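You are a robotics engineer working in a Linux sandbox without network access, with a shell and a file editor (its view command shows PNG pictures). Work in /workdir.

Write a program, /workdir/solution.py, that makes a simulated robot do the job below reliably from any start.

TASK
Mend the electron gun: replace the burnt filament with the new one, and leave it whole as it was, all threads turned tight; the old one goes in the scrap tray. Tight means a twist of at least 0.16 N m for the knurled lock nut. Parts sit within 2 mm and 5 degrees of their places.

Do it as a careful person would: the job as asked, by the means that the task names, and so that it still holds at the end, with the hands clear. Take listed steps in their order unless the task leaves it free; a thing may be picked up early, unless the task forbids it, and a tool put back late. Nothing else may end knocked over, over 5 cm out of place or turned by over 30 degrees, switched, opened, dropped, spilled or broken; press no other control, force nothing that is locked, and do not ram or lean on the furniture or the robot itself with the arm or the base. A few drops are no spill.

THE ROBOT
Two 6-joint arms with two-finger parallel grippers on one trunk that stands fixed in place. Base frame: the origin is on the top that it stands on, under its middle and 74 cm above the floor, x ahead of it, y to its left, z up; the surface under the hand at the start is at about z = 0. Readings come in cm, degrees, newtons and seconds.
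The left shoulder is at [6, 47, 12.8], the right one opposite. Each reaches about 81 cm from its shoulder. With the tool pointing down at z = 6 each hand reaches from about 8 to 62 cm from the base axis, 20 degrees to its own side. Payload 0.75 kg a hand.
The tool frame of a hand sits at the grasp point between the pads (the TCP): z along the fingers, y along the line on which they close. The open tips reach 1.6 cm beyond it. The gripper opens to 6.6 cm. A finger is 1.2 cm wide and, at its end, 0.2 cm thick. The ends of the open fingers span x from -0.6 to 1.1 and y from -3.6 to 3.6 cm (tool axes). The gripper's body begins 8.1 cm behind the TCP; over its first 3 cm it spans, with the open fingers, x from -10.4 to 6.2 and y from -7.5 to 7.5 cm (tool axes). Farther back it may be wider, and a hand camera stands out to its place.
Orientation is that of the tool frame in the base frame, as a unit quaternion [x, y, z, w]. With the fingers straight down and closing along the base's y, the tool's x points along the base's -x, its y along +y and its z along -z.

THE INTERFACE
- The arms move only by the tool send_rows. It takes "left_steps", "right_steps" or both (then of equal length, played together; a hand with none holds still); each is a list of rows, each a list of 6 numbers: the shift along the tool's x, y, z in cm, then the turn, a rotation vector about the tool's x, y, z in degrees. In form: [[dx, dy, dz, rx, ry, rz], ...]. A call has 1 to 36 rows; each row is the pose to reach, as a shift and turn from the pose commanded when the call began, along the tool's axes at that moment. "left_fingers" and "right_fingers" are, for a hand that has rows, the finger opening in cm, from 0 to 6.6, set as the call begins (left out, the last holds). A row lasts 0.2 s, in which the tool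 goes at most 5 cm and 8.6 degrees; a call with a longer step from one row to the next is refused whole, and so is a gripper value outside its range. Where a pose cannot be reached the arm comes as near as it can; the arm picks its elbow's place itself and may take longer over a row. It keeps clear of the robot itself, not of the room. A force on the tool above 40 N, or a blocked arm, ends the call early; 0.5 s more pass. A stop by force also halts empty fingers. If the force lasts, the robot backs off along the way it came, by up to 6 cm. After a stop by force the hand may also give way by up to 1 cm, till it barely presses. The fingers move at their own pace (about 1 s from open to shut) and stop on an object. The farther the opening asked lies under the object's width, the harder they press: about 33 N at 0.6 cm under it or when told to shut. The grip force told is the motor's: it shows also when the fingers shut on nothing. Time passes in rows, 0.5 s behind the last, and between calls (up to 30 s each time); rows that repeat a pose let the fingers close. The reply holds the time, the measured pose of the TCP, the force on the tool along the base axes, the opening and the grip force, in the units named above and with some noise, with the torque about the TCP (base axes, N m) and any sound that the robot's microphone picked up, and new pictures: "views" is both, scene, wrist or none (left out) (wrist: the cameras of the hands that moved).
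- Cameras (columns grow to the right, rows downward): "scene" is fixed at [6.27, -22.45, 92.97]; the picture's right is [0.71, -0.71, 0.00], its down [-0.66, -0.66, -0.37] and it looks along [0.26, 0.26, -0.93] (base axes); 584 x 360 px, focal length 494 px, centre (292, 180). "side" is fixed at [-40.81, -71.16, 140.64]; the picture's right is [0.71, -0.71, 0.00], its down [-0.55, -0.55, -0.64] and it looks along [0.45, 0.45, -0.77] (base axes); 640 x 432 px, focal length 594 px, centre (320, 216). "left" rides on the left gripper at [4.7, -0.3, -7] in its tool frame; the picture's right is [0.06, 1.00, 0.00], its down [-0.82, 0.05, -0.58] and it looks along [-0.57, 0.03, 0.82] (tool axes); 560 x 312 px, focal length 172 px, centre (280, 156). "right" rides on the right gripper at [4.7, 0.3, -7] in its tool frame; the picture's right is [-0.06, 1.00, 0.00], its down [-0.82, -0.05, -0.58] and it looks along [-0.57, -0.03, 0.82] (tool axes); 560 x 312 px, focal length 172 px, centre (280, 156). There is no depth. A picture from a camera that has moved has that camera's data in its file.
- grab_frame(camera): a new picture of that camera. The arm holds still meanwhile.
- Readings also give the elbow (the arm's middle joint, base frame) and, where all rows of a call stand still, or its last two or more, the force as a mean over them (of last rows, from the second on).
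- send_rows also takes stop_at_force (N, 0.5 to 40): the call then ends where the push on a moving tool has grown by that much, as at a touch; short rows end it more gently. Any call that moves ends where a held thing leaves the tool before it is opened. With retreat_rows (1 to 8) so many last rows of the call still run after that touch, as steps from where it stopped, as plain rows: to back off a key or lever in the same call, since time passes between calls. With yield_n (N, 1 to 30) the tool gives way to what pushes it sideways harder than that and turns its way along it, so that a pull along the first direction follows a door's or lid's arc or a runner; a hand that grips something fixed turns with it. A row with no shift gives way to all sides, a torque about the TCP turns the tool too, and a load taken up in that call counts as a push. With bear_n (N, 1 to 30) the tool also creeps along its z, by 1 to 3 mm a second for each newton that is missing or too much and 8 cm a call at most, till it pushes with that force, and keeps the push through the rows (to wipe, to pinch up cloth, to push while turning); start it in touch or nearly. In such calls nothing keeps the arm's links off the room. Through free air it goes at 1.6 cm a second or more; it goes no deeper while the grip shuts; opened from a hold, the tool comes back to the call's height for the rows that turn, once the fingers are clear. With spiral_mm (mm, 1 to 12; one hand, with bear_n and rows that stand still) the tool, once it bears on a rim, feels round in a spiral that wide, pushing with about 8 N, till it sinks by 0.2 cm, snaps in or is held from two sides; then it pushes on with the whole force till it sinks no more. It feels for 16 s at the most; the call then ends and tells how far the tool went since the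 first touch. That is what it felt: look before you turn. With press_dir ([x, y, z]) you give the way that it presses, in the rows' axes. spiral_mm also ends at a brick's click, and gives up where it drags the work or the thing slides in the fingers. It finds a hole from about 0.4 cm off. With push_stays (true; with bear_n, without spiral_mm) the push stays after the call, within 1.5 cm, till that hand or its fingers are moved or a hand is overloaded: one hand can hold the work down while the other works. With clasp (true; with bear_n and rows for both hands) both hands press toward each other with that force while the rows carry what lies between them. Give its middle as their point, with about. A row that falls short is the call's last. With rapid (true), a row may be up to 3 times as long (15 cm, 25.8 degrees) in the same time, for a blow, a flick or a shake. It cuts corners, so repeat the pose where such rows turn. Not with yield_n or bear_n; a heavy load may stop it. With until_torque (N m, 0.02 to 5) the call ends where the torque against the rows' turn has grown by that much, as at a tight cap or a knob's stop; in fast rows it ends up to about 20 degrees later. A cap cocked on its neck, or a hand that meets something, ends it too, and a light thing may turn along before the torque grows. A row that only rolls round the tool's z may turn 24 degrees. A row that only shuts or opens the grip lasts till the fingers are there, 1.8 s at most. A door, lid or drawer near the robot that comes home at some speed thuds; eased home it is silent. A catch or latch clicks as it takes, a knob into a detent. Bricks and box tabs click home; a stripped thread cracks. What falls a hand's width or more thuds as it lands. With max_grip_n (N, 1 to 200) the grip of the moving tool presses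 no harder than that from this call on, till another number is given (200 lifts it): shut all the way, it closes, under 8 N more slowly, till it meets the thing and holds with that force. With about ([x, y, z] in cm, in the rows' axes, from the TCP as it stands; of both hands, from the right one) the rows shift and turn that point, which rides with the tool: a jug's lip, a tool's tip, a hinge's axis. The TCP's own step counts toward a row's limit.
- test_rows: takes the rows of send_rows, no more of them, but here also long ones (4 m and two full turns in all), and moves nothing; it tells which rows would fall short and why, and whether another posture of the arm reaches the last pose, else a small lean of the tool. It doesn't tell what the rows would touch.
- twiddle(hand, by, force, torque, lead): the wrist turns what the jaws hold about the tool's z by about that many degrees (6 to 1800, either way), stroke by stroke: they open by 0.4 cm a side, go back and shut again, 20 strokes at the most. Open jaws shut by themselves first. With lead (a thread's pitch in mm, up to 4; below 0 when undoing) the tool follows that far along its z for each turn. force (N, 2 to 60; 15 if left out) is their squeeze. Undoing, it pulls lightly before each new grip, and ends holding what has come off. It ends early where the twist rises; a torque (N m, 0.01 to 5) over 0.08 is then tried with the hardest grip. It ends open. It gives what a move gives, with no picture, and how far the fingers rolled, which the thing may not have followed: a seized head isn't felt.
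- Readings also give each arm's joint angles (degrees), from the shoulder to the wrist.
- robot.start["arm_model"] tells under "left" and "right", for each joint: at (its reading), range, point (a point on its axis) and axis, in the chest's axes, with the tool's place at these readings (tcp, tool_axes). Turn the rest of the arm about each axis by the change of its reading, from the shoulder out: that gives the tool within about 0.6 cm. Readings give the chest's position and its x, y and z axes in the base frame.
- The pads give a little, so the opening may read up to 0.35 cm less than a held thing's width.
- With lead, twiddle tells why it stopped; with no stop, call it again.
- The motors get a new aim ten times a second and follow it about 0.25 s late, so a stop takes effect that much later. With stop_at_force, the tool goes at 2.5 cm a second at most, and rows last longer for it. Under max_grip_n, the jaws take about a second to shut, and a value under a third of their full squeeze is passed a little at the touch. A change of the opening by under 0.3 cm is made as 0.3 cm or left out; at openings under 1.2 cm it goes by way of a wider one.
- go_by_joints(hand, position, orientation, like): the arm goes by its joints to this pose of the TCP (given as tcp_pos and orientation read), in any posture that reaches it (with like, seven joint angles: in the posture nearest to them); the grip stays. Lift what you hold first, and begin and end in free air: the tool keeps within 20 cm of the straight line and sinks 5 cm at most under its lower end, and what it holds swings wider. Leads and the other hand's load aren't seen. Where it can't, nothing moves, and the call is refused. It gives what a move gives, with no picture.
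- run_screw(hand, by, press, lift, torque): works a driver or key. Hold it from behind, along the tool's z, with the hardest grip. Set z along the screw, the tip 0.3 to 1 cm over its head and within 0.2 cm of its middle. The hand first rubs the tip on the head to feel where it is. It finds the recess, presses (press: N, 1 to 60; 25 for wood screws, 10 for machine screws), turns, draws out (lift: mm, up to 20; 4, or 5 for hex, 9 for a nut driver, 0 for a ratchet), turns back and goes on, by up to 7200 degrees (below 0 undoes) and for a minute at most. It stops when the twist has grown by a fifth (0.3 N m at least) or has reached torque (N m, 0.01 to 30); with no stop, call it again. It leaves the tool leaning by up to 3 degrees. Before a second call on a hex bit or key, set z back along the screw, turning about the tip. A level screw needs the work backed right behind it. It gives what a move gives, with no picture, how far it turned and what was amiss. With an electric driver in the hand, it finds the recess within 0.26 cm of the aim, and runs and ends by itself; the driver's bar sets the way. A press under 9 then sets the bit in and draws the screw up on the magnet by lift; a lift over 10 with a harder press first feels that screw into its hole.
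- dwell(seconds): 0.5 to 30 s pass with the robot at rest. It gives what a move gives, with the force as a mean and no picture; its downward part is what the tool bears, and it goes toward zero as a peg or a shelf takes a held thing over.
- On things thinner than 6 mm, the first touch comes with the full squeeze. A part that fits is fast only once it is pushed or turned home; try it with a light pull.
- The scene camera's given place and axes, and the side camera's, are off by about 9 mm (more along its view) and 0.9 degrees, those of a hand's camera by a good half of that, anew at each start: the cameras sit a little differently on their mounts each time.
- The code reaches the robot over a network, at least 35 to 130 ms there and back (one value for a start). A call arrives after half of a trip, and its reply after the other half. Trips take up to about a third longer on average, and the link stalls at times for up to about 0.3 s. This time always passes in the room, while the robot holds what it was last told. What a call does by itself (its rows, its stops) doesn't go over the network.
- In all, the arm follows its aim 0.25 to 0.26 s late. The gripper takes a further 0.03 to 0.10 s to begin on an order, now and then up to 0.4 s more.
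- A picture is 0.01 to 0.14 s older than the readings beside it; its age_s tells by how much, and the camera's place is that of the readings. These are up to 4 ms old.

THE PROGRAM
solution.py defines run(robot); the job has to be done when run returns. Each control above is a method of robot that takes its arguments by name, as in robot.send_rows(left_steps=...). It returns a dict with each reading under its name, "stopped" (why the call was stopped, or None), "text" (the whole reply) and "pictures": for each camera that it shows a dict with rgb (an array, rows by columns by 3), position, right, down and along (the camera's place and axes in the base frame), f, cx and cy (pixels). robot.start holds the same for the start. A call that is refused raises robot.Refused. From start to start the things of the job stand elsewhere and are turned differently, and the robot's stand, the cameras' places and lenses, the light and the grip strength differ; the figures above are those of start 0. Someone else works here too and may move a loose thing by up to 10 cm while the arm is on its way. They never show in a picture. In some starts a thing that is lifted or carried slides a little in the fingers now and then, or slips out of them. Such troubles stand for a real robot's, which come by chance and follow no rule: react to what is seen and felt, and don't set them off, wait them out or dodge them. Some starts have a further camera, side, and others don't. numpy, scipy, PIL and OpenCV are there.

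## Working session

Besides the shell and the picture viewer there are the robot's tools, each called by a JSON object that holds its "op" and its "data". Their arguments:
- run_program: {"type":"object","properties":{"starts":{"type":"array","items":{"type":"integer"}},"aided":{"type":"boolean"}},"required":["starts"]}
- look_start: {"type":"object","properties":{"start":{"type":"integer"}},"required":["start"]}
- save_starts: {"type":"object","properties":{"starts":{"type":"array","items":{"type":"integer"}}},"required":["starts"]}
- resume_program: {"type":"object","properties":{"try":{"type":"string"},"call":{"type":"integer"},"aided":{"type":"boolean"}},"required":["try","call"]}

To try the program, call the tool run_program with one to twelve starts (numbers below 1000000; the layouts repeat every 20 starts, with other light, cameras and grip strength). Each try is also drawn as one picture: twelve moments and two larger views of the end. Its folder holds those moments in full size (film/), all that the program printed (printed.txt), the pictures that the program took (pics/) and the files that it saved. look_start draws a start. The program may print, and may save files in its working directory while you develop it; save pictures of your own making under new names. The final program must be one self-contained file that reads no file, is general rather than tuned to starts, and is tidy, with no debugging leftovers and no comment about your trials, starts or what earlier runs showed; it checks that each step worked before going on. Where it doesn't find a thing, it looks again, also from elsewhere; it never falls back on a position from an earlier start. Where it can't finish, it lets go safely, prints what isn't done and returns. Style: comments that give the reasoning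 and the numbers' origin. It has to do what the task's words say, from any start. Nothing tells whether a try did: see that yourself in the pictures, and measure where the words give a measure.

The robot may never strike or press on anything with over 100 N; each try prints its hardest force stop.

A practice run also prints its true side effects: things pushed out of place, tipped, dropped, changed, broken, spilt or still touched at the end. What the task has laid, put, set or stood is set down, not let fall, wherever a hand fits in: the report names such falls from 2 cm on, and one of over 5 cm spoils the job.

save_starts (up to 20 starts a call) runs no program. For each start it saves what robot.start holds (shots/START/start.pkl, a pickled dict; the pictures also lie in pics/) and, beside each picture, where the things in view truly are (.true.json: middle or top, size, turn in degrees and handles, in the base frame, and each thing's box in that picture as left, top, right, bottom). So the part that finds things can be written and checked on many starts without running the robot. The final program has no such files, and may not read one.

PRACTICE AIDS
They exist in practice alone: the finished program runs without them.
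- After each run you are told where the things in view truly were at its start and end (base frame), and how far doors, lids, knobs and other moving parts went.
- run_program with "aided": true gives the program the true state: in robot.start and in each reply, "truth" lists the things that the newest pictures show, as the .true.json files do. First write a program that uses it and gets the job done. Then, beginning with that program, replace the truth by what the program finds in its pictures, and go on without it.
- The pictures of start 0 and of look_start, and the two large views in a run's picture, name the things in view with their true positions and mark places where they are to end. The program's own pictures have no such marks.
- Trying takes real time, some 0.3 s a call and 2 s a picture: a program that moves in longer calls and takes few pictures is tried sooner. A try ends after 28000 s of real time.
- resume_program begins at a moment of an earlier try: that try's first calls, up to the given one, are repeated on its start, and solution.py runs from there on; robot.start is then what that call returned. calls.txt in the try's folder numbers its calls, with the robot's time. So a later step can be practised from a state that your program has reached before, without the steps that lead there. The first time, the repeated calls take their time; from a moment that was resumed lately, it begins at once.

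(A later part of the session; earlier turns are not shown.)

```bash
cd /workdir; cat dev/f_calib.py dev/g_room.py
```

```text
# ------------------------------------------------------------------ the gun as a calibration target

SCREWS = np.array([[-3.8, -5.2], [-3.8, 5.2], [3.8, 5.2], [3.8, -5.2]])   # on the gun's plate
SCREW_Z, SCREW_RADIUS = 1.2, 0.48
CAP_TOP = 10.32


class Survey:
    """Fits the gun's place, the joints' offsets and the cameras' mounts to the plate's screws."""

    # Spread of an arm's unknowns: six joint offsets (degrees), the mount's shift (cm) and turn,
    # and the shoulder's shift.
    SPREAD = np.array([2.0] * 6 + [0.4] * 3 + [0.5] * 3 + [0.5] * 3)

    def __init__(self, xy):
        self.xy, self.yaw = np.array(xy[:2], float), 0.0
        self.sights = []        # (view, which screws, their pixels)
        self.caps = []          # (view, pixel of the middle of the dust cap's upper rim)
        self.cap = np.zeros(2)  # how far the cap sits off the gun's axis
        self.touches = []       # (arm, joint readings) with the fingertips on the cap

    def screws(self):
        return at(self.xy, 0) + np.c_[SCREWS, [SCREW_Z] * 4] @ turn(UP * self.yaw).T

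    def candidates(self, view):
        """The bright spots that are as large as a screw's head, and where they lie."""
        spots = bright_spots(view)
        points = view.on_level(spots[:, :2], SCREW_Z)
        slant = np.abs(view.ray(spots[:, :2])[:, 2]) / (view.ray(spots[:, :2]) @ view.axes[:, 2])
        size = np.sqrt(spots[:, 2] / np.pi / slant) / view.scale(points) / SCREW_RADIUS
        good = (size > 0.75) & (size < 1.45) & (np.linalg.norm(points[:, :2] - self.xy, axis=1) < 13)
        return spots[good, :2], points[good, :2]

    def recognise(self, view):
        """Match the screws in a picture whose camera may still be 2 cm and 6 degrees off."""
        pixels, points = self.candidates(view)
        first, match = not self.sights, None
        for count in (4, 3):
            for spots in itertools.permutations(range(len(points)), count):
                for which in itertools.combinations(range(4), count):
                    seen, model = points[list(spots)] @ [1, 1j], SCREWS[list(which)] @ [1, 1j]
                    a, b = seen - seen.mean(), model - model.mean()
                    spin = np.vdot(b, a) / np.vdot(b, b)
                    middle = seen.mean() - spin * model.mean()
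                    yaw = np.angle(spin, deg=True)
                    # The plate looks the same after half a turn: keep to one of the two.
                    if abs(wrap(yaw - self.yaw)) > (90 if first else 15) or not 0.8 < abs(spin) < 1.25:
                        continue
                    off, miss = abs(middle - self.xy @ [1, 1j]), np.abs(a - spin * b).max()
                    cost = miss + 0.05 * off + 0.3 * (4 - count)
                    if miss < 0.55 and off < 4.5 and (match is None or cost < match[0]):
                        match = cost, np.array(which), pixels[list(spots)], middle, yaw
        if match is None:
            return False
        _, which, pixels, middle, yaw = match
        if first:
            self.xy, self.yaw = np.array([middle.real, middle.imag]), yaw
        self.sights.append((view, which, pixels))
        return True

    def match(self, view, gate):
        """Take the screws that lie within `gate` cm of where they are expected."""
        pixels, points = self.candidates(view)
        if len(points) == 0:
            return False
        apart = np.linalg.norm(self.screws()[:, None, :2] - points, axis=2)
        which = np.flatnonzero(apart.min(1) < gate)
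        if len(which):
            self.sights.append((view, which, pixels[apart.argmin(1)[which]]))
        return len(which) > 0

    def match_cap(self, view):
        """The cap stands at the height of the work, so it pins the fit down where that matters."""
        start = Fit(at(self.xy + self.cap, DUST_CAP.seat))
        if view.shows(start.place(DUST_CAP.points)).mean() > 0.6:
            fit = DUST_CAP.fit([view], start, [0.5, 0.5, 0.1, 0, 0, 0, 0.3], guess=DUST_CAP.slide(view, start, 0.6))
            if fit.support > 0.5:
                self.caps.append((view, view.project(fit.place(UP * DUST_CAP.face))))

    def fit(self):
        """Solve for all unknowns; returns each screw sighting's miss in pixels."""
        arms = list(dict.fromkeys(view.arm for view, _, _ in self.sights))
        views = set(sight[0] for sight in self.sights + self.caps)

        def misses(x):
            self.xy, self.yaw, self.cap = x[:2].copy(), x[2], x[3:5].copy()
            for arm, own in zip(arms, x[5:].reshape(-1, 15)):
                arm.offset, arm.mount_error, arm.base = np.split(own.copy(), [6, 12])
            for view in views:
                view.update()
            screws, cap = self.screws(), at(self.xy + self.cap, DUST_CAP.seat + DUST_CAP.face)
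            out = [(view.project(screws[which]) - pixels).ravel() / 0.2 for view, which, pixels in self.sights]
            out += [(view.project(cap) - pixel) / 0.2 for view, pixel in self.caps]
            for arm, q in self.touches:
                p, R = arm.fk(q + arm.offset)
                out.append([(p[2] + TIP * R[2, 2] - CAP_TOP) / 0.02])
            return np.concatenate(out + [self.cap / 0.08, (x[5:].reshape(-1, 15) / self.SPREAD).ravel()])

        x = np.concatenate([self.xy, [self.yaw], self.cap] + [np.r_[a.offset, a.mount_error, a.base] for a in arms])
        x = least_squares(misses, x, loss="soft_l1", f_scale=2.0, max_nfev=25, ftol=1e-4).x
        count = sum(len(which) for _, which, _ in self.sights)
        return 0.2 * np.linalg.norm(misses(x)[:2 * count].reshape(-1, 2), axis=1)


def find_dust_cap(view):
    """The red cap: a red patch of its size with dark mat round it, unlike those on the leaflet."""
    grey, found = view.rgb.min(2).astype(np.float32), []
    for pixels in patches(ndimage.binary_opening(colour_mask(view, "red")), 25):
        point = view.on_level(pixels.mean(0), CAP_TOP - 0.6)
        radius = np.sqrt(len(pixels) / np.pi) / view.scale(point)
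        if not 1.7 < radius < 3.3 or np.linalg.norm(point[:2]) > 60:
            continue
        ring = view.project(at(point, 0) + 9.5 * circle(48))
        paper = np.mean(view.sample(ring[None], grey)) / view.rgb[pixels[:, 1], pixels[:, 0], 0].mean()
        found.append((paper, *point[:2]))
    return np.array(min(found)[1:]) if found else None



# ------------------------------------------------------------------ the bench

PLATE, PLATE_TOP = np.array([4.6, 6.0]), 1.0    # half the sides of the gun's plate, and its height
TRAY_FLOOR, TRAY_RIM = 0.4, 2.6
GUN_RADIUS = 2.9        # of the ribbed insulator


class Room:
    """Where the parts are, and where a hand has room: clear of the gun, the camera's pole and the leaflet."""

    CORNER = np.array([-20, -60])   # of a map with cells of 1 cm

    def __init__(self, scene, gun, yaw):
        self.gun, self.yaw, self.tray = gun, yaw, None
        # The parts that lie on the gun, or may, with the heights that they reach.
        self.stack = {part: part.seat + part.height for part in (OLD, PAIR, GRID_CAP, NUT, DUST_CAP)}
        self.places = {}        # where each part that is off the gun was last put or seen
        self.fallen = set()     # the parts that may lie any way up
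        # The scene camera errs by up to 2 cm; the gun, whose place is known by now, tells by how much.
        seen = find_dust_cap(scene)
        self.scene_error = at(seen - gun, 0) if seen is not None and self.from_gun(seen) < 5 else np.zeros(3)
        scene.place = scene.place - self.scene_error
        # Paper is what is bright and over 9 cm wide, with its prints (under 200 cm2). So is the bare table.
        paper = cv2.dilate(colour_mask(scene, "bright").astype(np.uint8), np.ones((3, 3)))
        for pixels in patches(paper == 0, 1):
            paper[pixels[:, 1], pixels[:, 0]] = len(pixels) < 200 * scene.scale(at(gun, 0)) ** 2
        cells = scene.project(np.dstack([*np.indices((110, 120)), np.zeros((110, 120))]) + at(self.CORNER, 0))
        paper = cv2.morphologyEx(scene.sample(cells, paper), cv2.MORPH_OPEN, np.ones((9, 9))) > 0
        self.to_paper = ndimage.distance_transform_edt(~paper) - ndimage.distance_transform_edt(paper)
        self.to_thing = ndimage.distance_transform_edt((scene.sample(cells, things(scene)) == 0) | paper)

    @property
    def top(self):
        return max([POST_TOP, *self.stack.values()]) + 0.1

    def read(self, distances, points):
        cells = (np.atleast_2d(points)[:, :2] - self.CORNER).T
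        return ndimage.map_coordinates(distances, cells, order=1, mode="nearest")

    def from_paper(self, points):
        return self.read(self.to_paper, points)

    def from_gun(self, points):
        return np.linalg.norm(np.asarray(points)[..., :2] - self.gun, axis=-1)

    def from_plate(self, points):
        return (np.abs((np.asarray(points)[..., :2] - self.gun) @ turn(UP * self.yaw)[:2, :2]) - PLATE).max(-1)

    def floors(self, xy):
        """The heights on which a thing that is within 2 cm of xy may lie."""
        floors = [0.0] * int(self.from_plate(xy) > -2) + [PLATE_TOP] * int(self.from_plate(xy) < 2)
        from_tray = np.inf if self.tray is None else np.linalg.norm(xy - self.tray)
        return floors * int(from_tray > 4) + [TRAY_FLOOR] * int(from_tray < 7)

    def ground(self, point):
        """The height to pass over: the gun's top, sloping down to that of the loose things as the fingers taper."""
        return np.interp(self.from_gun(point), [7, 13], [self.top, 3])

    def crowding(self, p, R, opening):
        """By how much the hand comes nearer than 1 cm to anything in its way (sum of squares)."""
        # The fingers are wedges; the body's outline is rounded off at its corners.
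        hand = [(x * (0.6 + 0.12 * h), y * (opening / 2 + 0.2 + 0.37 * h), TIP - h)
                for h in (0, 2, 4, 6) for x in (-1, 1) for y in (-1, 1)]
        body = [(5.5, y, -6) for y in (-1.5, 1.5)]      # the camera
        body += [(x, side * y, -back) for x, y in ((6.2, 3), (2.5, 7.5), (-4, 7.5), (-10.4, 4))
                 for side in (-1, 0, 1) for back in (8.1, 12, 16)[:1 + 2 * pitched(R)]]
        points = p + np.array(hand + body) @ R.T
        z = points[:, 2]
        # Only a pitched hand's body comes down to the loose things, which are up to 3 cm high.
        loose = np.min([self.read(self.to_thing, points) - 1]
                       + [np.linalg.norm(points[:, :2] - xy, axis=1) - 3 for xy in self.places.values()], axis=0)
        gaps = [np.maximum(self.from_gun(points) - GUN_RADIUS, z - self.top + 0.5),
                np.linalg.norm(points[:, :2], axis=1) - np.where(z < 4, 5.5, 2.0),
                self.from_paper(points) + 0.3 * z,      # the leaflet leans back by 20 degrees
                np.maximum(loose, z - 3)[len(hand):]]
        return np.sum(np.maximum(1 - np.concatenate(gaps), 0) ** 2)

    def hides(self, xy, eye):
        """The share of a small part at xy that the gun hides from a camera."""
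        points = at(xy - self.gun, 1.5) + 1.3 * circle(8)
        return behind([(GUN_RADIUS, 0, self.top)], points, eye - at(self.gun, 0)).mean()

    def sightings(self, view, part):
        """The places where a patch of the part's colour and size shows, the likeliest first."""
        z, found = part.foot + part.face, []
        mask = colour_mask(view, part.colour)
        for other, xy in self.places.items():
            if other is not part:
                mask &= view.silhouette(at(xy, other.foot) + other.points * [1.05, 1.05, 1]) == 0
        if part.colour in ("bright", "brown"):
            mask = ndimage.binary_opening(ndimage.binary_closing(mask), iterations=2)
        for pixels in patches(mask, 15):
            points = view.on_level(pixels, z)[:, :2].astype(np.float32)
            xy, radius = cv2.minEnclosingCircle(points)
            size, roundness = radius / part.radius, cv2.contourArea(cv2.convexHull(points)) / (np.pi * radius ** 2)
            if (0.65 < size < 1.6 and roundness > (0.3 if part in self.fallen else 0.45)
                    and self.from_paper(xy)[0] > 0 and self.from_gun(xy) > GUN_RADIUS + 0.5
                    and 7 < np.linalg.norm(xy) < 60):
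                found.append((abs(np.log(size / 1.05)) + 1 - roundness, xy))
        return [np.array(xy) for _, xy in sorted(found)]

    def identify(self, part, views, xy):
        """The pose of a part that lies at xy, or up to 4 cm from there; None if the pictures don't show it."""
        near = [spot for view in views[::-1] for spot in self.sightings(view, part) if np.linalg.norm(spot - xy) < 4]
        spots = [xy] + [spot for spot in near if np.linalg.norm(spot - xy) > 1][:1]
        floor = min(self.floors(spots[-1]))
        fits = [locate(part, views, spot, self.floors(spot), 1.5) for spot in spots]
        self.log = [(round(f.tilt), round(float(f.support), 2), round(f.evidence)) for f in fits] + [len(near)]  #D
        if near and part is not PAIR and (part in self.fallen or not likeliest(part, views, fits, floor)):
            fits += tumbled(part, views, near[0], self.floors(near[0]), 1.5)
        fit = likeliest(part, views, fits, floor)
        self.fits = fits  #D
        if fit is None or part in self.fallen and mistaken(part, views, fit):
            return None
        if part.foot and FALLEN + 7 < fit.tilt < 60:
            # A filament cannot rest so; but it does rest the other way up, on its rim and its wire, at 132 degrees.
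            return Fit(fit.place(UP * part.face), fit.R @ turn([180, 0, 0]), fit.swell, fit.support)
        return fit


def things(view):
    """A mask of all that is brighter or more coloured than the mat."""
    high, low = view.smooth.max(2), view.smooth.min(2)
    return (colour_mask(view, "bright") | (high - low > 0.25 * high + 12)).astype(np.uint8)


class Clutter:
    """Tells from pictures where things lie on the mat."""

    def __init__(self):
        self.masks = []

    def add(self, view, known=None):
        """Take in a picture; what a body with the corners `known` covers in it tells nothing."""
        self.masks.append((view, things(view), 0 * things(view) if known is None else view.silhouette(known)))

    def share(self, points):
        """The share of the points at which no picture shows bare mat (of those that show at all)."""
        shown, bare = np.zeros((2, len(points)), bool)
        for view, *masks in self.masks:
            thing, covered = (view.sample(view.project(points)[None], mask)[0] > 0 for mask in masks)
            shows = view.shows(points) & ~covered
            shown |= shows
            bare |= shows & ~thing
        return np.sum(shown & ~bare) / max(shown.sum(), 1)


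def find_tray(view):
    """The middle of the yellow tray (12 by 8.5 cm), or of as much of it as shows."""
    found = []
    for pixels in patches(ndimage.binary_closing(colour_mask(view, "brass"), iterations=2), 150):
        xy, sides, _ = cv2.minAreaRect(view.on_level(pixels, TRAY_RIM - 0.5)[:, :2].astype(np.float32))
        misfit = abs(max(sides) - 12) + abs(min(sides) - 8.5)
        if misfit < 7 and max(sides) > 7.5 and np.linalg.norm(xy) < 65:
            found.append((misfit, *xy))
    return np.array(min(found)[1:]) if found else None


def locate(part, views, xy, floors, reach):
    """The pose of a part that stands within `reach` cm of xy, on one of the floors.

    A white disc's outline hardly tells its tilt, so the poses in which it can rest come first:
    upright or, for a filament, fallen onto its rim. Any other has to fit clearly better.
    """
    rests = [np.eye(3)] + [turn(UP * yaw) @ turn([FALLEN, 0, 0]) for yaw in range(0, 360, 30) if part.foot]
    fits = []
    for floor, R in itertools.product(floors, rests):
        start = part.resting(xy, floor, R)
        stands, slid = start.tilt < 1, part.slide(views[-1], start, reach)
        for fit in (slid, start) if stands else (slid,):
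            fit = part.plain.fit(views, fit, [0.5, 0.5, 0.2, 0, 0, 15, 0.3])
            if part.foot:
                fit = part.spin(views, fit) if stands else fit
                fit = part.fit(views, fit, [0.2, 0.2, 0.1, 0, 0, 10, 0.2])
            fits.append(fit)
    fits.sort(key=lambda fit: -fit.support)
    free = best(part.fit(views, fit, [0.5, 0.5, 0.5, 12, 12, 10, 0.2]) for fit in fits[:4])
    locate.log = [(round(f.tilt), float(round(f.support, 2))) for f in fits[:2] + [free]]  #D
    return free if free.support > fits[0].support + 0.15 else fits[0]


def tumbled(part, views, xy, floors, reach):
    """Fits of a part that has fallen and may lie any way up; its axis is tried in steps of about 22 degrees."""
    # The spacer is the same on its head, and it stays on the collar only while that is nearly upright.
    steepest, starts = {SPACER: 90, PAIR: 45}.get(part, 180), []
    for floor, tilt in itertools.product(floors, np.arange(22.5, steepest + 1, 22.5)):
        for yaw in np.linspace(0, 360, int(16 * np.sin(np.radians(tilt))) + 1, endpoint=False):
            start = part.resting(xy, floor, turn(UP * yaw) @ turn([tilt, 0, 0]))
            starts.append(part.plain.slide(views[-1], start, reach))
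    rough = [part.plain.fit(views, start, [0.5, 0.5, 0.3, 10, 10, 10, 0.3], reaches=(4, 2))
             for start in sorted(starts, key=lambda fit: -fit.support)[:40]]
    fits = [part.fit(views, part.spin(views, fit) if part.foot else fit, [0.3, 0.3, 0.3, 8, 8, 8, 0.2])
            for fit in sorted(rough, key=lambda fit: -fit.evidence)[:8]]
    return [fit for fit in fits if fit.tilt < steepest + 10]


def mistaken(part, views, fit):
    """After a fall, the collar and its spacer may lie together or alone; whichever fits best is there."""
    for rival in RINGS if part in RINGS else ():
        starts = [rival.resting(part.middle(fit)[:2], part.span(fit)[0], R) for R in (fit.R, np.eye(3), DOWN)]
        for start in starts[:3 if rival is COLLAR else 2] if rival is not part else ():
            other = rival.fit(views, rival.slide(views[-1], start, 1.0), [0.5, 0.5, 0.1, 3, 3, 0, 0.3])
            if other.evidence > fit.evidence and other.support > fit.support and has_colour(rival, views, other):
                return True
    return False


def likeliest(part, views, fits, floor):
    """Of the fits that are well supported, in colour and not sunk into the floor, the one with most evidence."""
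    fits = [fit for fit in fits
            if fit.support > 0.45 and part.span(fit)[0] > floor - 0.35 and has_colour(part, views, fit)]
    return max(fits, key=lambda fit: fit.evidence, default=None)


def has_colour(part, views, fit):
    """Glare can wash a colour out, so a very good fit will do instead; only the two filaments are shaped alike."""
    def share(view, colour):
        face = part.face * ((view.place - part.middle(fit)) @ fit.R[:, 2] > 0)
        ring = view.project(fit.place(circle(24) * 0.88 * part.radius + UP * face))
        mask = colour_mask(view, colour).astype(np.uint8)
        if abs(fit.tilt - 90) < 30:
            return cv2.mean(mask, view.silhouette(fit.place(part.points)))[0]
        return view.sample(ring[None], mask).mean()

    if max(share(view, part.colour) for view in views) > 0.4:
        return True
    return fit.support > 0.75 and not (part is NEW or part is OLD and share(views[-1], "bright") > 0.2)
```

```bash
cd /workdir; sed -n 1,420p dev/h_job.py
```

```text
# ------------------------------------------------------------------ the job

TURNS, THREAD = 4, 0.4  # the nut's travel on its thread, in turns and in cm
SWING = 135             # the wrist turns this far either way; after 270 degrees a new grip centres the hand anew
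CAPTURE = 0.07          # a bore finds what it goes over from this far off
PITCH = (-35, 50)       # pitched farther, the gripper's body would come down on the mat
OBLIQUE = 0.3           # a part whose axis points along the fingers' line by more than this turns as they shut
# What each part goes over.
UNDER = {NEW: POST, PAIR: NEW, COLLAR: NEW, SPACER: COLLAR, GRID_CAP: PAIR, NUT: GRID_CAP, DUST_CAP: GRID_CAP}
# Where they wait, ahead of the gun and aside: the first ones farthest, so that none is carried over another.
PARKING = {DUST_CAP: (-6, 23), NUT: (3, 23), GRID_CAP: (-6, 13), PAIR: (3, 13)}


def next_offset(caught):
    """Where to aim, relative to the sighted place, after a part has caught at these offsets."""
    spots = 0.025 * (np.indices((29, 29)).reshape(2, -1).T - 14)

    def near(offset, reach):
        return np.exp(-((spots - offset) ** 2).sum(1) / (2 * reach ** 2))

    odds = near(0, 0.1)         # the sighting errs by about 1 mm
    for offset in caught:
        odds = odds * (1 - 0.65 * near(offset, CAPTURE))
    return max(spots, key=lambda spot: odds @ near(spot, CAPTURE))


def settled(fit, z):
    """A pose that is nearly upright at the height z, made exactly so: glare puts fits up to 3 mm off in height."""
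    if fit.tilt < 8 and abs(fit.p[2] - z) < 0.35:
        return Fit(at(fit.p, z), turn(UP * fit.yaw), fit.swell)
    return fit


def leaning(part, axis):
    """How far a part leans away from the hand's camera, in degrees; its axis is given in the tool's frame."""
    return wrap(np.degrees(np.arctan2(-axis[0], -axis[2])), 180 if part is SPACER else 360)


def askew(part, fit, R):
    """A cost: a leaning part is best taken along the line that it fell about, so that a pitch rights it."""
    axis = fit.R[:, 2] @ R
    lean = leaning(part, axis)
    if abs(axis[1]) > OBLIQUE:
        return 4 + max(0, fit.tilt - PITCH[1]) / 10     # it has to be set down and taken once more
    return 40 * axis[1] ** 2 + abs(lean - np.clip(lean, *PITCH)) / 10 - axis[0] * (fit.tilt < TOPPLED)


class Job:
    def __init__(self, robot):
        self.robot = robot
        self.right, self.left = Arm(robot, "right"), Arm(robot, "left")
        self.room = self.survey = None
        self.held = None        # (arm, part, its pose in the tool's frame)
        self.sound = None       # the part that was last seen to sit right on the gun
        self.apart = False      # whether the spacer has come off the collar
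        self.resting = set()
        self.misses = []        # the places and headings at which the fingers have missed a part
        self.drift = np.zeros(2)    # how far the dust cap has ended from where it was aimed

    # -------------------------------------------------------------- getting about

    def holds(self, arm):
        return self.held is not None and self.held[0] is arm

    def rise(self, arm, z):
        """Up to a height; where the arm's reach or the camera's pole is in the way, aslant."""
        p, R = arm.pose
        outward = at(p, 0) * max(0, 12 / np.linalg.norm(p[:2]) - 1) * 2
        if z > p[2]:
            arm.move(arm.reachable(at(p + outward, z), R))

    def straighten(self, arm):
        """A pitched hand sweeps a wide cone as it turns, so it is set upright first."""
        p, R = arm.pose
        if pitched(R):
            R = upright(heading(R))
            arm.move(arm.reachable(p, R), R)

    def rest(self, arm):
        """Send an arm to its own side, out of the other's way and out of the scene camera's."""
        if arm not in self.resting:
            if arm.pose[0][2] < 16:
                self.rise(arm, 17)
            self.straighten(arm)
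            arm.move([22, -38 * arm.sign, 25], upright(0))
            self.resting.add(arm)

    def use(self, arm):
        self.rest(self.left if arm is self.right else self.right)
        self.resting.discard(arm)

    def travel(self, arm, p, R, fingers=None):
        """Go to a pose, no higher than it takes to pass over the gun and the loose things."""
        self.use(arm)
        here = arm.pose[0]
        far = np.linalg.norm((p - here)[:2]) > 9
        hanging = TIP
        if self.holds(arm):
            hanging, fingers = self.held[1].grip + self.held[1].foot, None

        def level(point):
            return self.room.ground(point) + hanging + (1.7 if far else 1.0)

        turns = abs(wrap(heading(R) - heading(arm.pose[1]))) > 20
        if far or turns or self.room.from_gun(np.linspace(here, p, 30)).min() < 10:
            if here[2] < level(here) - 0.4:
                self.rise(arm, level(here))
            if far or turns:
                self.straighten(arm)
            carry = upright(heading(R)) if pitched(R) and (far or turns) else R
            if far or turns or p[2] < level(p) - 0.4:
                arm.move(arm.reachable(at(p, max(p[2], level(p))), carry), carry, fingers, step=2.2, level=level)
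        if np.linalg.norm(p - arm.pose[0]) > 0.5 or not (far or turns) or pitched(R):
            arm.move(p, R, fingers)

    def look_from(self, arm, p, R):
        """A picture from a pose, or from as near it as the arm reaches."""
        self.travel(arm, arm.reachable(p, R), R, OPEN)
        return self.look(arm)

    def arm_for(self, xy, liked=None):
        """The liked arm if the place is well within its reach, else the nearer one."""
        def distance(arm):
            return np.linalg.norm(xy[:2] - arm.points[1, :2])

        return liked if liked and distance(liked) < 55 else min((self.right, self.left), key=distance)

    def best_turn(self, arm, point, opening, cost=lambda R: 0.0, pitches=(0,)):
        """The tool axes R that have most room at point(R), show most and cost least."""
        options = []
        for yaw, pitch in itertools.product(range(-180, 180, 10), pitches):
            R = upright(yaw, pitch)
            p = point(R)
            q = arm.solve(p, R, arm.zero)
            if q is not None and abs(q[5]) < 160:
                hidden = self.room.hides(p[:2], p + R @ arm.mount[0])
                crowding = self.room.crowding(p, R, opening) * (5 if pitch else 1)
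                options.append((crowding + 3 * hidden + cost(R) + (yaw / 300) ** 2, yaw, pitch))
        if not options:
            raise Trouble(f"the {arm.side} arm cannot reach {np.round(point(DOWN), 1)}")
        return upright(*min(options)[1:])

    # -------------------------------------------------------------- calibration

    def find_gun(self):
        xy = find_dust_cap(self.scene())
        if xy is None and "side" in self.robot.start["pictures"]:
            xy = find_dust_cap(View(self.robot.grab_frame(camera="side")["pictures"]["side"]))
        for x, y in itertools.product((25, 15), (-8, 5)):
            if xy is None:
                self.use(self.right)
                self.right.move([x, y, 25], upright(0))
                xy = find_dust_cap(self.right.look())
        if xy is None:
            raise Trouble("the gun was not found")
        return xy

    def calibrate(self):
        """Find the gun, and learn from it where the hands and their cameras truly are."""
        self.room = None
        self.survey = survey = Survey(self.find_gun())
        # Shifts from the gun's foot, and turns about z, y and x. The turns tell the camera's
        # mount from the joints; the first poses stay high, as the arm may still be 2 cm off.
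        poses = [((-1, 0, 19), 0, 0, 0), ((-2, 0, 15), 0, 0, 0), ((0, 0, 13.5), 60, 0, 0),
                 ((0, 0, 13), 125, 0, 0), ((0, 0, 14), 30, 0, -15), ((0, 0, 13), -85, 0, 0),
                 ((-1, 0, 15), 0, 15, 0), ((-3, 0, 14), 0, -15, 0), ((-1, -9, 13), 0, 0, 0),
                 ((-3, -11, 8), 0, 0, 0), ((-3, -10, 15), 0, 0, 0), ((2, 0, 13), 0, 0, 0)]
        for arm in (self.left, self.right):
            self.use(arm)
            arm.offset, arm.mount_error, arm.base = np.zeros(6), np.zeros(6), np.zeros(3)
            seen = 0
            for shift, yaw, pitch, roll in poses:
                R = turn(UP * yaw * arm.sign) @ turn([0, pitch, 0]) @ turn([roll * arm.sign, 0, 0]) @ DOWN
                p = at(survey.xy, 0) + np.multiply(shift, [1, arm.sign, 1])
                if arm.solve(p, R) is None:
                    continue
                arm.move(p, R, fingers=OPEN)
                view = arm.look()
                if survey.match(view, 0.7) if seen >= 3 else survey.recognise(view):
                    seen += 1
                    if seen <= 4:
                        survey.fit()
            if seen < 6 or np.median(survey.fit()) > 0.6:
                raise Trouble(f"the {arm.side} hand's pictures do not fit the gun's plate")
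            for view in [sight[0] for sight in survey.sights if sight[0].arm is arm]:
                survey.match_cap(view)
            survey.fit()
        # A light touch on the dust cap tells the height of the fingertips. It may shift the cap,
        # so it comes after all the pictures. The pictures tell that height to 4 mm.
        touch = at(survey.xy, CAP_TOP + TIP)
        for arm in (self.right, self.left):
            self.use(arm)
            arm.move(touch + UP * 3, upright(0), fingers=2.0)
            for _ in range(3):
                arm.approach(touch, upright(0), above=1.3, tries=1)
                borne = arm.lower(touch[2] - 0.8)
                note('touch', arm.pose[0] - touch, borne, trail(arm, touch[2]))  #D
                if borne and arm.pose[0][2] < touch[2] + 0.5:
                    survey.touches.append((arm, arm.q.copy()))
                    break
            arm.move(touch + UP * 3, fingers=OPEN)
        survey.fit()
        misses = survey.fit()  #D
        for arm in (self.right, self.left):  #D
            note('calib', arm.side, len(survey.sights), len(survey.caps), np.median(misses), misses.max(), survey.xy, survey.cap, survey.yaw, arm.offset, arm.mount_error, arm.base)  #D
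        self.room = Room(self.scene(), survey.xy, survey.yaw)

    # -------------------------------------------------------------- looking

    def scene(self):
        for arm in (self.right, self.left):
            self.rest(arm)
        tag('scene')  #D
        view = View(self.robot.grab_frame(camera="scene")["pictures"]["scene"])
        if self.room:
            view.place -= self.room.scene_error
        return view

    def look(self, arm):
        view = arm.look()
        solids = [(GUN_RADIUS, PLATE_TOP, NUT.seat - 0.2), (2.1, PLATE_TOP, POST_TOP - 0.05)]
        if GRID_CAP in self.room.stack:
            solids.append((GRID_CAP.radius - 0.15, GRID_CAP.seat, GRID_CAP.seat + GRID_CAP.face - 0.1))
        view.blocks.append((Fit(at(self.room.gun, 0)), solids))
        return view

    def on_gun(self, part, arm):
        """Look at the gun's top; the part's pose if it lies there, straight or not."""
        views, above = [], self.room.top + TIP + 1.0
        poses = [(-0.5, above, 0), (4.0, above, 0)]
        if part.foot:
            # The white disc shows against the white post only from low down, where it stands out over its rim.
            poses.insert(0, (-7.5, POST_TOP, 60 * arm.sign))
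        for ahead, z, yaw in poses:
            R = upright(yaw)
            tag('gun ' + part.name)  #D
            views.append(self.look_from(arm, at(self.room.gun, z) - ahead * R[:, 0], R))
        floors = np.array([0, 0.6]) + part.seat - part.foot
        fit = locate(part, views, self.room.gun, floors, 0.6)
        note('on gun?', part.name, fit.p - at(self.room.gun, part.seat), fit.tilt, fit.yaw, fit.support, has_colour(part, views, fit), locate.log)  #D
        if fit.support < 0.55:
            other = likeliest(part, views, tumbled(part, views, self.room.gun, floors[1:], 1.5), NUT.seat - 1)
            note('  tumbled', other and (other.p - at(self.room.gun, part.seat), other.tilt, other.support))  #D
            fit = other if other and other.support > max(0.55, fit.support + 0.1) else fit
        if fit.support < 0.4 or not has_colour(part, views, fit):
            return None
        if part in self.room.fallen and mistaken(part, views, fit):
            return None
        self.room.stack[part] = part.span(fit)[1]
        self.room.places.pop(part, None)
        return fit

    def examine(self, arm, part, xy):
        """Look closely at a place; the part's pose and the pictures if it lies there."""
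        room, views = self.room, []
        R = self.best_turn(arm, lambda R: at(xy, 6.5), OPEN)
        for ahead, aside in ((3, -4), (3, 4), (-0.5, 0)):
            p = at(xy, 0) + R @ [-ahead, aside, 0]
            p[2] = max(room.ground(p) + TIP + 1.0, 8.5 if part in room.fallen else 6.5)     # on its side it is higher
            for higher in (0, 3, 6):
                if aside == 0 or room.crowding(arm.reachable(p + UP * higher, R), R, OPEN) < 1:
                    tag('examine ' + part.name)  #D
                    views.append(self.look_from(arm, p + UP * higher, R))
                    break
        fit = room.identify(part, views, xy)
        note('examined', part.name, xy, room.log, fit and 'p %s t%.0f y%.0f s%.2f e%d' % (fit.p.round(2), fit.tilt, fit.yaw, fit.support, fit.evidence))  #D
        return fit and (fit, views)

    def vantages(self):
        """Pictures of the whole bench: from the scene camera, then from both hands."""
        yield self.scene()
        for x, y, yaw in ((-6, -7, 0), (5, -14, 60), (-6, 8, 0), (5, 14, -60), (4, -2, 120), (-4, 3, -120)):
            p = at(self.room.gun + [x, y], 20)
            tag('vantage')  #D
            yield self.look_from(self.arm_for(p), p, upright(yaw))

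    def candidates(self, part):
        places = self.room.places
        if part in places:
            yield places.pop(part)
        for view in self.vantages():
            yield from [xy for xy in self.room.sightings(view, part)
                        if all(np.linalg.norm(xy - other) > 2.5 for other in places.values())][:3]

    def pieces(self, part):
        return (SPACER, COLLAR) if part is PAIR and self.apart else (part,)

    def miss(self, part):
        """A part was not found, so it may be on the gun after all, or the collar and spacer are not as thought."""
        room = self.room
        if part in RINGS:
            for piece in self.pieces(PAIR):
                room.stack.pop(piece, None)
                room.places.pop(piece, None)
            part, self.apart = PAIR, not self.apart
        for piece in self.pieces(part):
            room.stack.setdefault(piece, max(room.top, piece.seat + piece.height))
            room.fallen.add(piece)

    def find(self, part, liked):
        """Search the bench for a part; gives the arm that is to take it, its pose and its pictures."""
        tried = []
        for xy in self.candidates(part):
            arm = self.arm_for(xy, liked)
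            if any(np.linalg.norm(xy - other) < 1.2 for other in tried):
                continue
            tried.append(xy)
            try:
                found = self.examine(arm, part, xy)
            except Trouble:     # a place that the hand cannot get to must not end the search
                self.rise(arm, 14)
                continue
            if found:
                self.room.places[part] = part.middle(found[0])[:2]
                self.room.stack.pop(part, None)
                return (arm, *found)
        self.miss(part)
        raise Trouble(f"the {part.name} was not found")

    # -------------------------------------------------------------- taking

    def grasp(self, arm, part, fit, R):
        """Shut the fingers on a part, after a last look that it is still there."""
        opening, goal = part.width + 1.4, part.grip_point(fit, R)
        bite = TIP - part.grip + part.face      # how far the fingertips pass the part's face
        self.travel(arm, at(goal, part.span(fit)[1] + TIP + 0.8), R, opening)
        tag('pre ' + part.name)  #D
        view = self.look(arm)
        before = fit.p  #D
        fit = best(part.fit([view], fit, [0.5, 0.5, 0.02, 0.5, 0.5, 5 * part.foot, 0.3], guess=guess)
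                   for guess in (fit, part.slide(view, fit, 0.7)))
        note('pre', part.name, fit.p - before, fit.yaw, fit.support, 'yaw %.0f' % heading(R), pitched(R))  #D
        if fit.support < 0.35:
            raise Trouble(f"the {part.name} is no longer where it was")
        goal = part.grip_point(fit, R)
        arm.approach(goal + UP * bite, R, within=0.05, tries=3)
        for _ in range(3):
            if arm.pose[0][2] > goal[2] + 0.15 and not arm.presses():
                arm.shift(UP * (goal[2] - arm.pose[0][2]))
        miss = arm.pose[0] - goal  #D
        # The fingers may also meet a toppled grid cap at its flange, which is 4.5 mm wider.
        least, most = part.width, part.width + 0.3 * (fit.tilt > 8)
        if abs(fit.R[:, 2] @ R[:, 1]) > OBLIQUE:
            least, most = part.face, most + 0.4
        if arm.pose[0][2] > goal[2] + 0.4 or not arm.shut(least, most):
            note('missed', miss, arm.width)  #D
            raise Trouble(f"the fingers missed the {part.name}")
        tag('shut ' + part.name)  #D
        view = self.look(arm)
        # The pads have centred the part between them; its height is still known.
        aside = (part.middle(fit) - view.tcp) @ view.tool[:, 1]
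        start = Fit(fit.p - aside * view.tool[:, 1], fit.R, fit.swell)
        fit = part.fit([view], start, [0.2, 0.1, 0.02, 0.5, 1.0, 5 * part.foot, 0.3], view.tool)
        self.held = arm, part, fit.within(view.tcp, view.tool)
        note('gripped', part.name, 'miss', miss, 'w', arm.width, 'in hand', self.held[2].p, angles(self.held[2].R @ DOWN), fit.swell, fit.support)  #D

    def lift(self, arm, z):
        """Straight up to a height, slowly enough not to drag along what the part sat on."""
        p, R = arm.pose
        if z > p[2]:
            arm.move(arm.reachable(at(p, z), R), R, step=0.5)

    def check_hold(self, view):
        """Measure anew how the part lies in the fingers, as it may have slid."""
        arm, part, hold = self.held
        before = hold.carried(view.tcp, view.tool)
        fit = part.fit([view], before, [0.2, 0.1, 0.02, 0.3, 0.7, 5 * part.foot, 0.3], view.tool)
        if fit.support < 0.75 * hold.support or np.linalg.norm(fit.p - before.p) > 0.06:
            note('SLID?', (fit.p - before.p) @ view.tool, fit.support, hold.support)  #D
            guesses = [part.slide(view, before.moved(np.r_[0, 0, z, 0, tilt, 0, 0], view.tool), 0.6)
                       for z in (0, 0.4) for tilt in (0, -10, 10)]
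            fit = best(part.fit([view], before, [0.4, 0.1, 0.4, 1, 8, 8 * part.foot, 0.12], view.tool, guess)
                       for guess in guesses)
        view.blocks.append((fit, [(part.radius + 0.35, -0.1, part.height)]))
        hold = fit.within(view.tcp, view.tool)
        note('hold', hold.p, angles(hold.R @ DOWN), hold.swell, hold.support)  #D
        self.held = arm, part, hold
        return hold

    def take_off(self, arm, part, fit):
        """Lift a part off the gun."""
        # The nut is taken with the wrist wound up for a whole stroke.
        R = upright(heading(arm.pose[1]) - SWING - arm.wound if part is NUT else 0)
        if fit.tilt > 8:
            R = self.best_turn(arm, lambda R: part.grip_point(fit, R), part.width, lambda R: askew(part, fit, R))
        self.grasp(arm, part, settled(fit, part.seat), R)
        if part is NUT and (fit.tilt < 8 or not arm.tug()):
            self.unscrew()
        del self.room.stack[part]
        self.sound, low = None, part.span(fit)[0]
        self.lift(arm, arm.pose[0][2] + max(self.room.top - low, 0) + 1.0)

    def fetch(self, part, liked):
        """Find a part on the bench and lift it."""
        arm, fit, views = self.find(part, liked)
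        fit = settled(settled(fit, part.foot), PLATE_TOP + part.foot)
        opening, middle, clutter = part.width + 1.4, part.middle(fit), Clutter()
        for view in views:
            clutter.add(view, middle + 1.1 * (fit.place(part.hull) - middle))
        # Points in the two fingers, 5 mm and 2 cm behind their tips.
        fingers = np.array([(x, side * (opening / 2 + y * (0.2 + 0.37 * h)), TIP - h)
                            for x in (-0.7, 0, 0.7) for y in (0, 1.2) for h in (0.5, 2) for side in (-1, 1)])

        def cost(R):
            points = part.grip_point(fit, R) + fingers @ R.T
            on_plate = np.any((self.room.from_plate(points) < 0.15) & (points[:, 2] < PLATE_TOP + 0.4))
            missed = sum(np.linalg.norm(p - middle) < 2 and abs(wrap(yaw - heading(R), 180)) < 25
                         for p, yaw in self.misses)
            return 10 * clutter.share(points) + 20 * (on_plate + missed) + askew(part, fit, R)

        # A part on its head needs the hand's whole range of pitch to get onto its side.
        pitches = (0, PITCH[0]) if fit.tilt > 110 and part is not OLD else (0,)
        R = self.best_turn(arm, lambda R: part.grip_point(fit, R), opening, cost, pitches)
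        self.misses.append((middle, heading(R)))
        self.grasp(arm, part, fit, R)
        self.misses.clear()
        del self.room.places[part]
        self.lift(arm, arm.pose[0][2] + 2.5)
```

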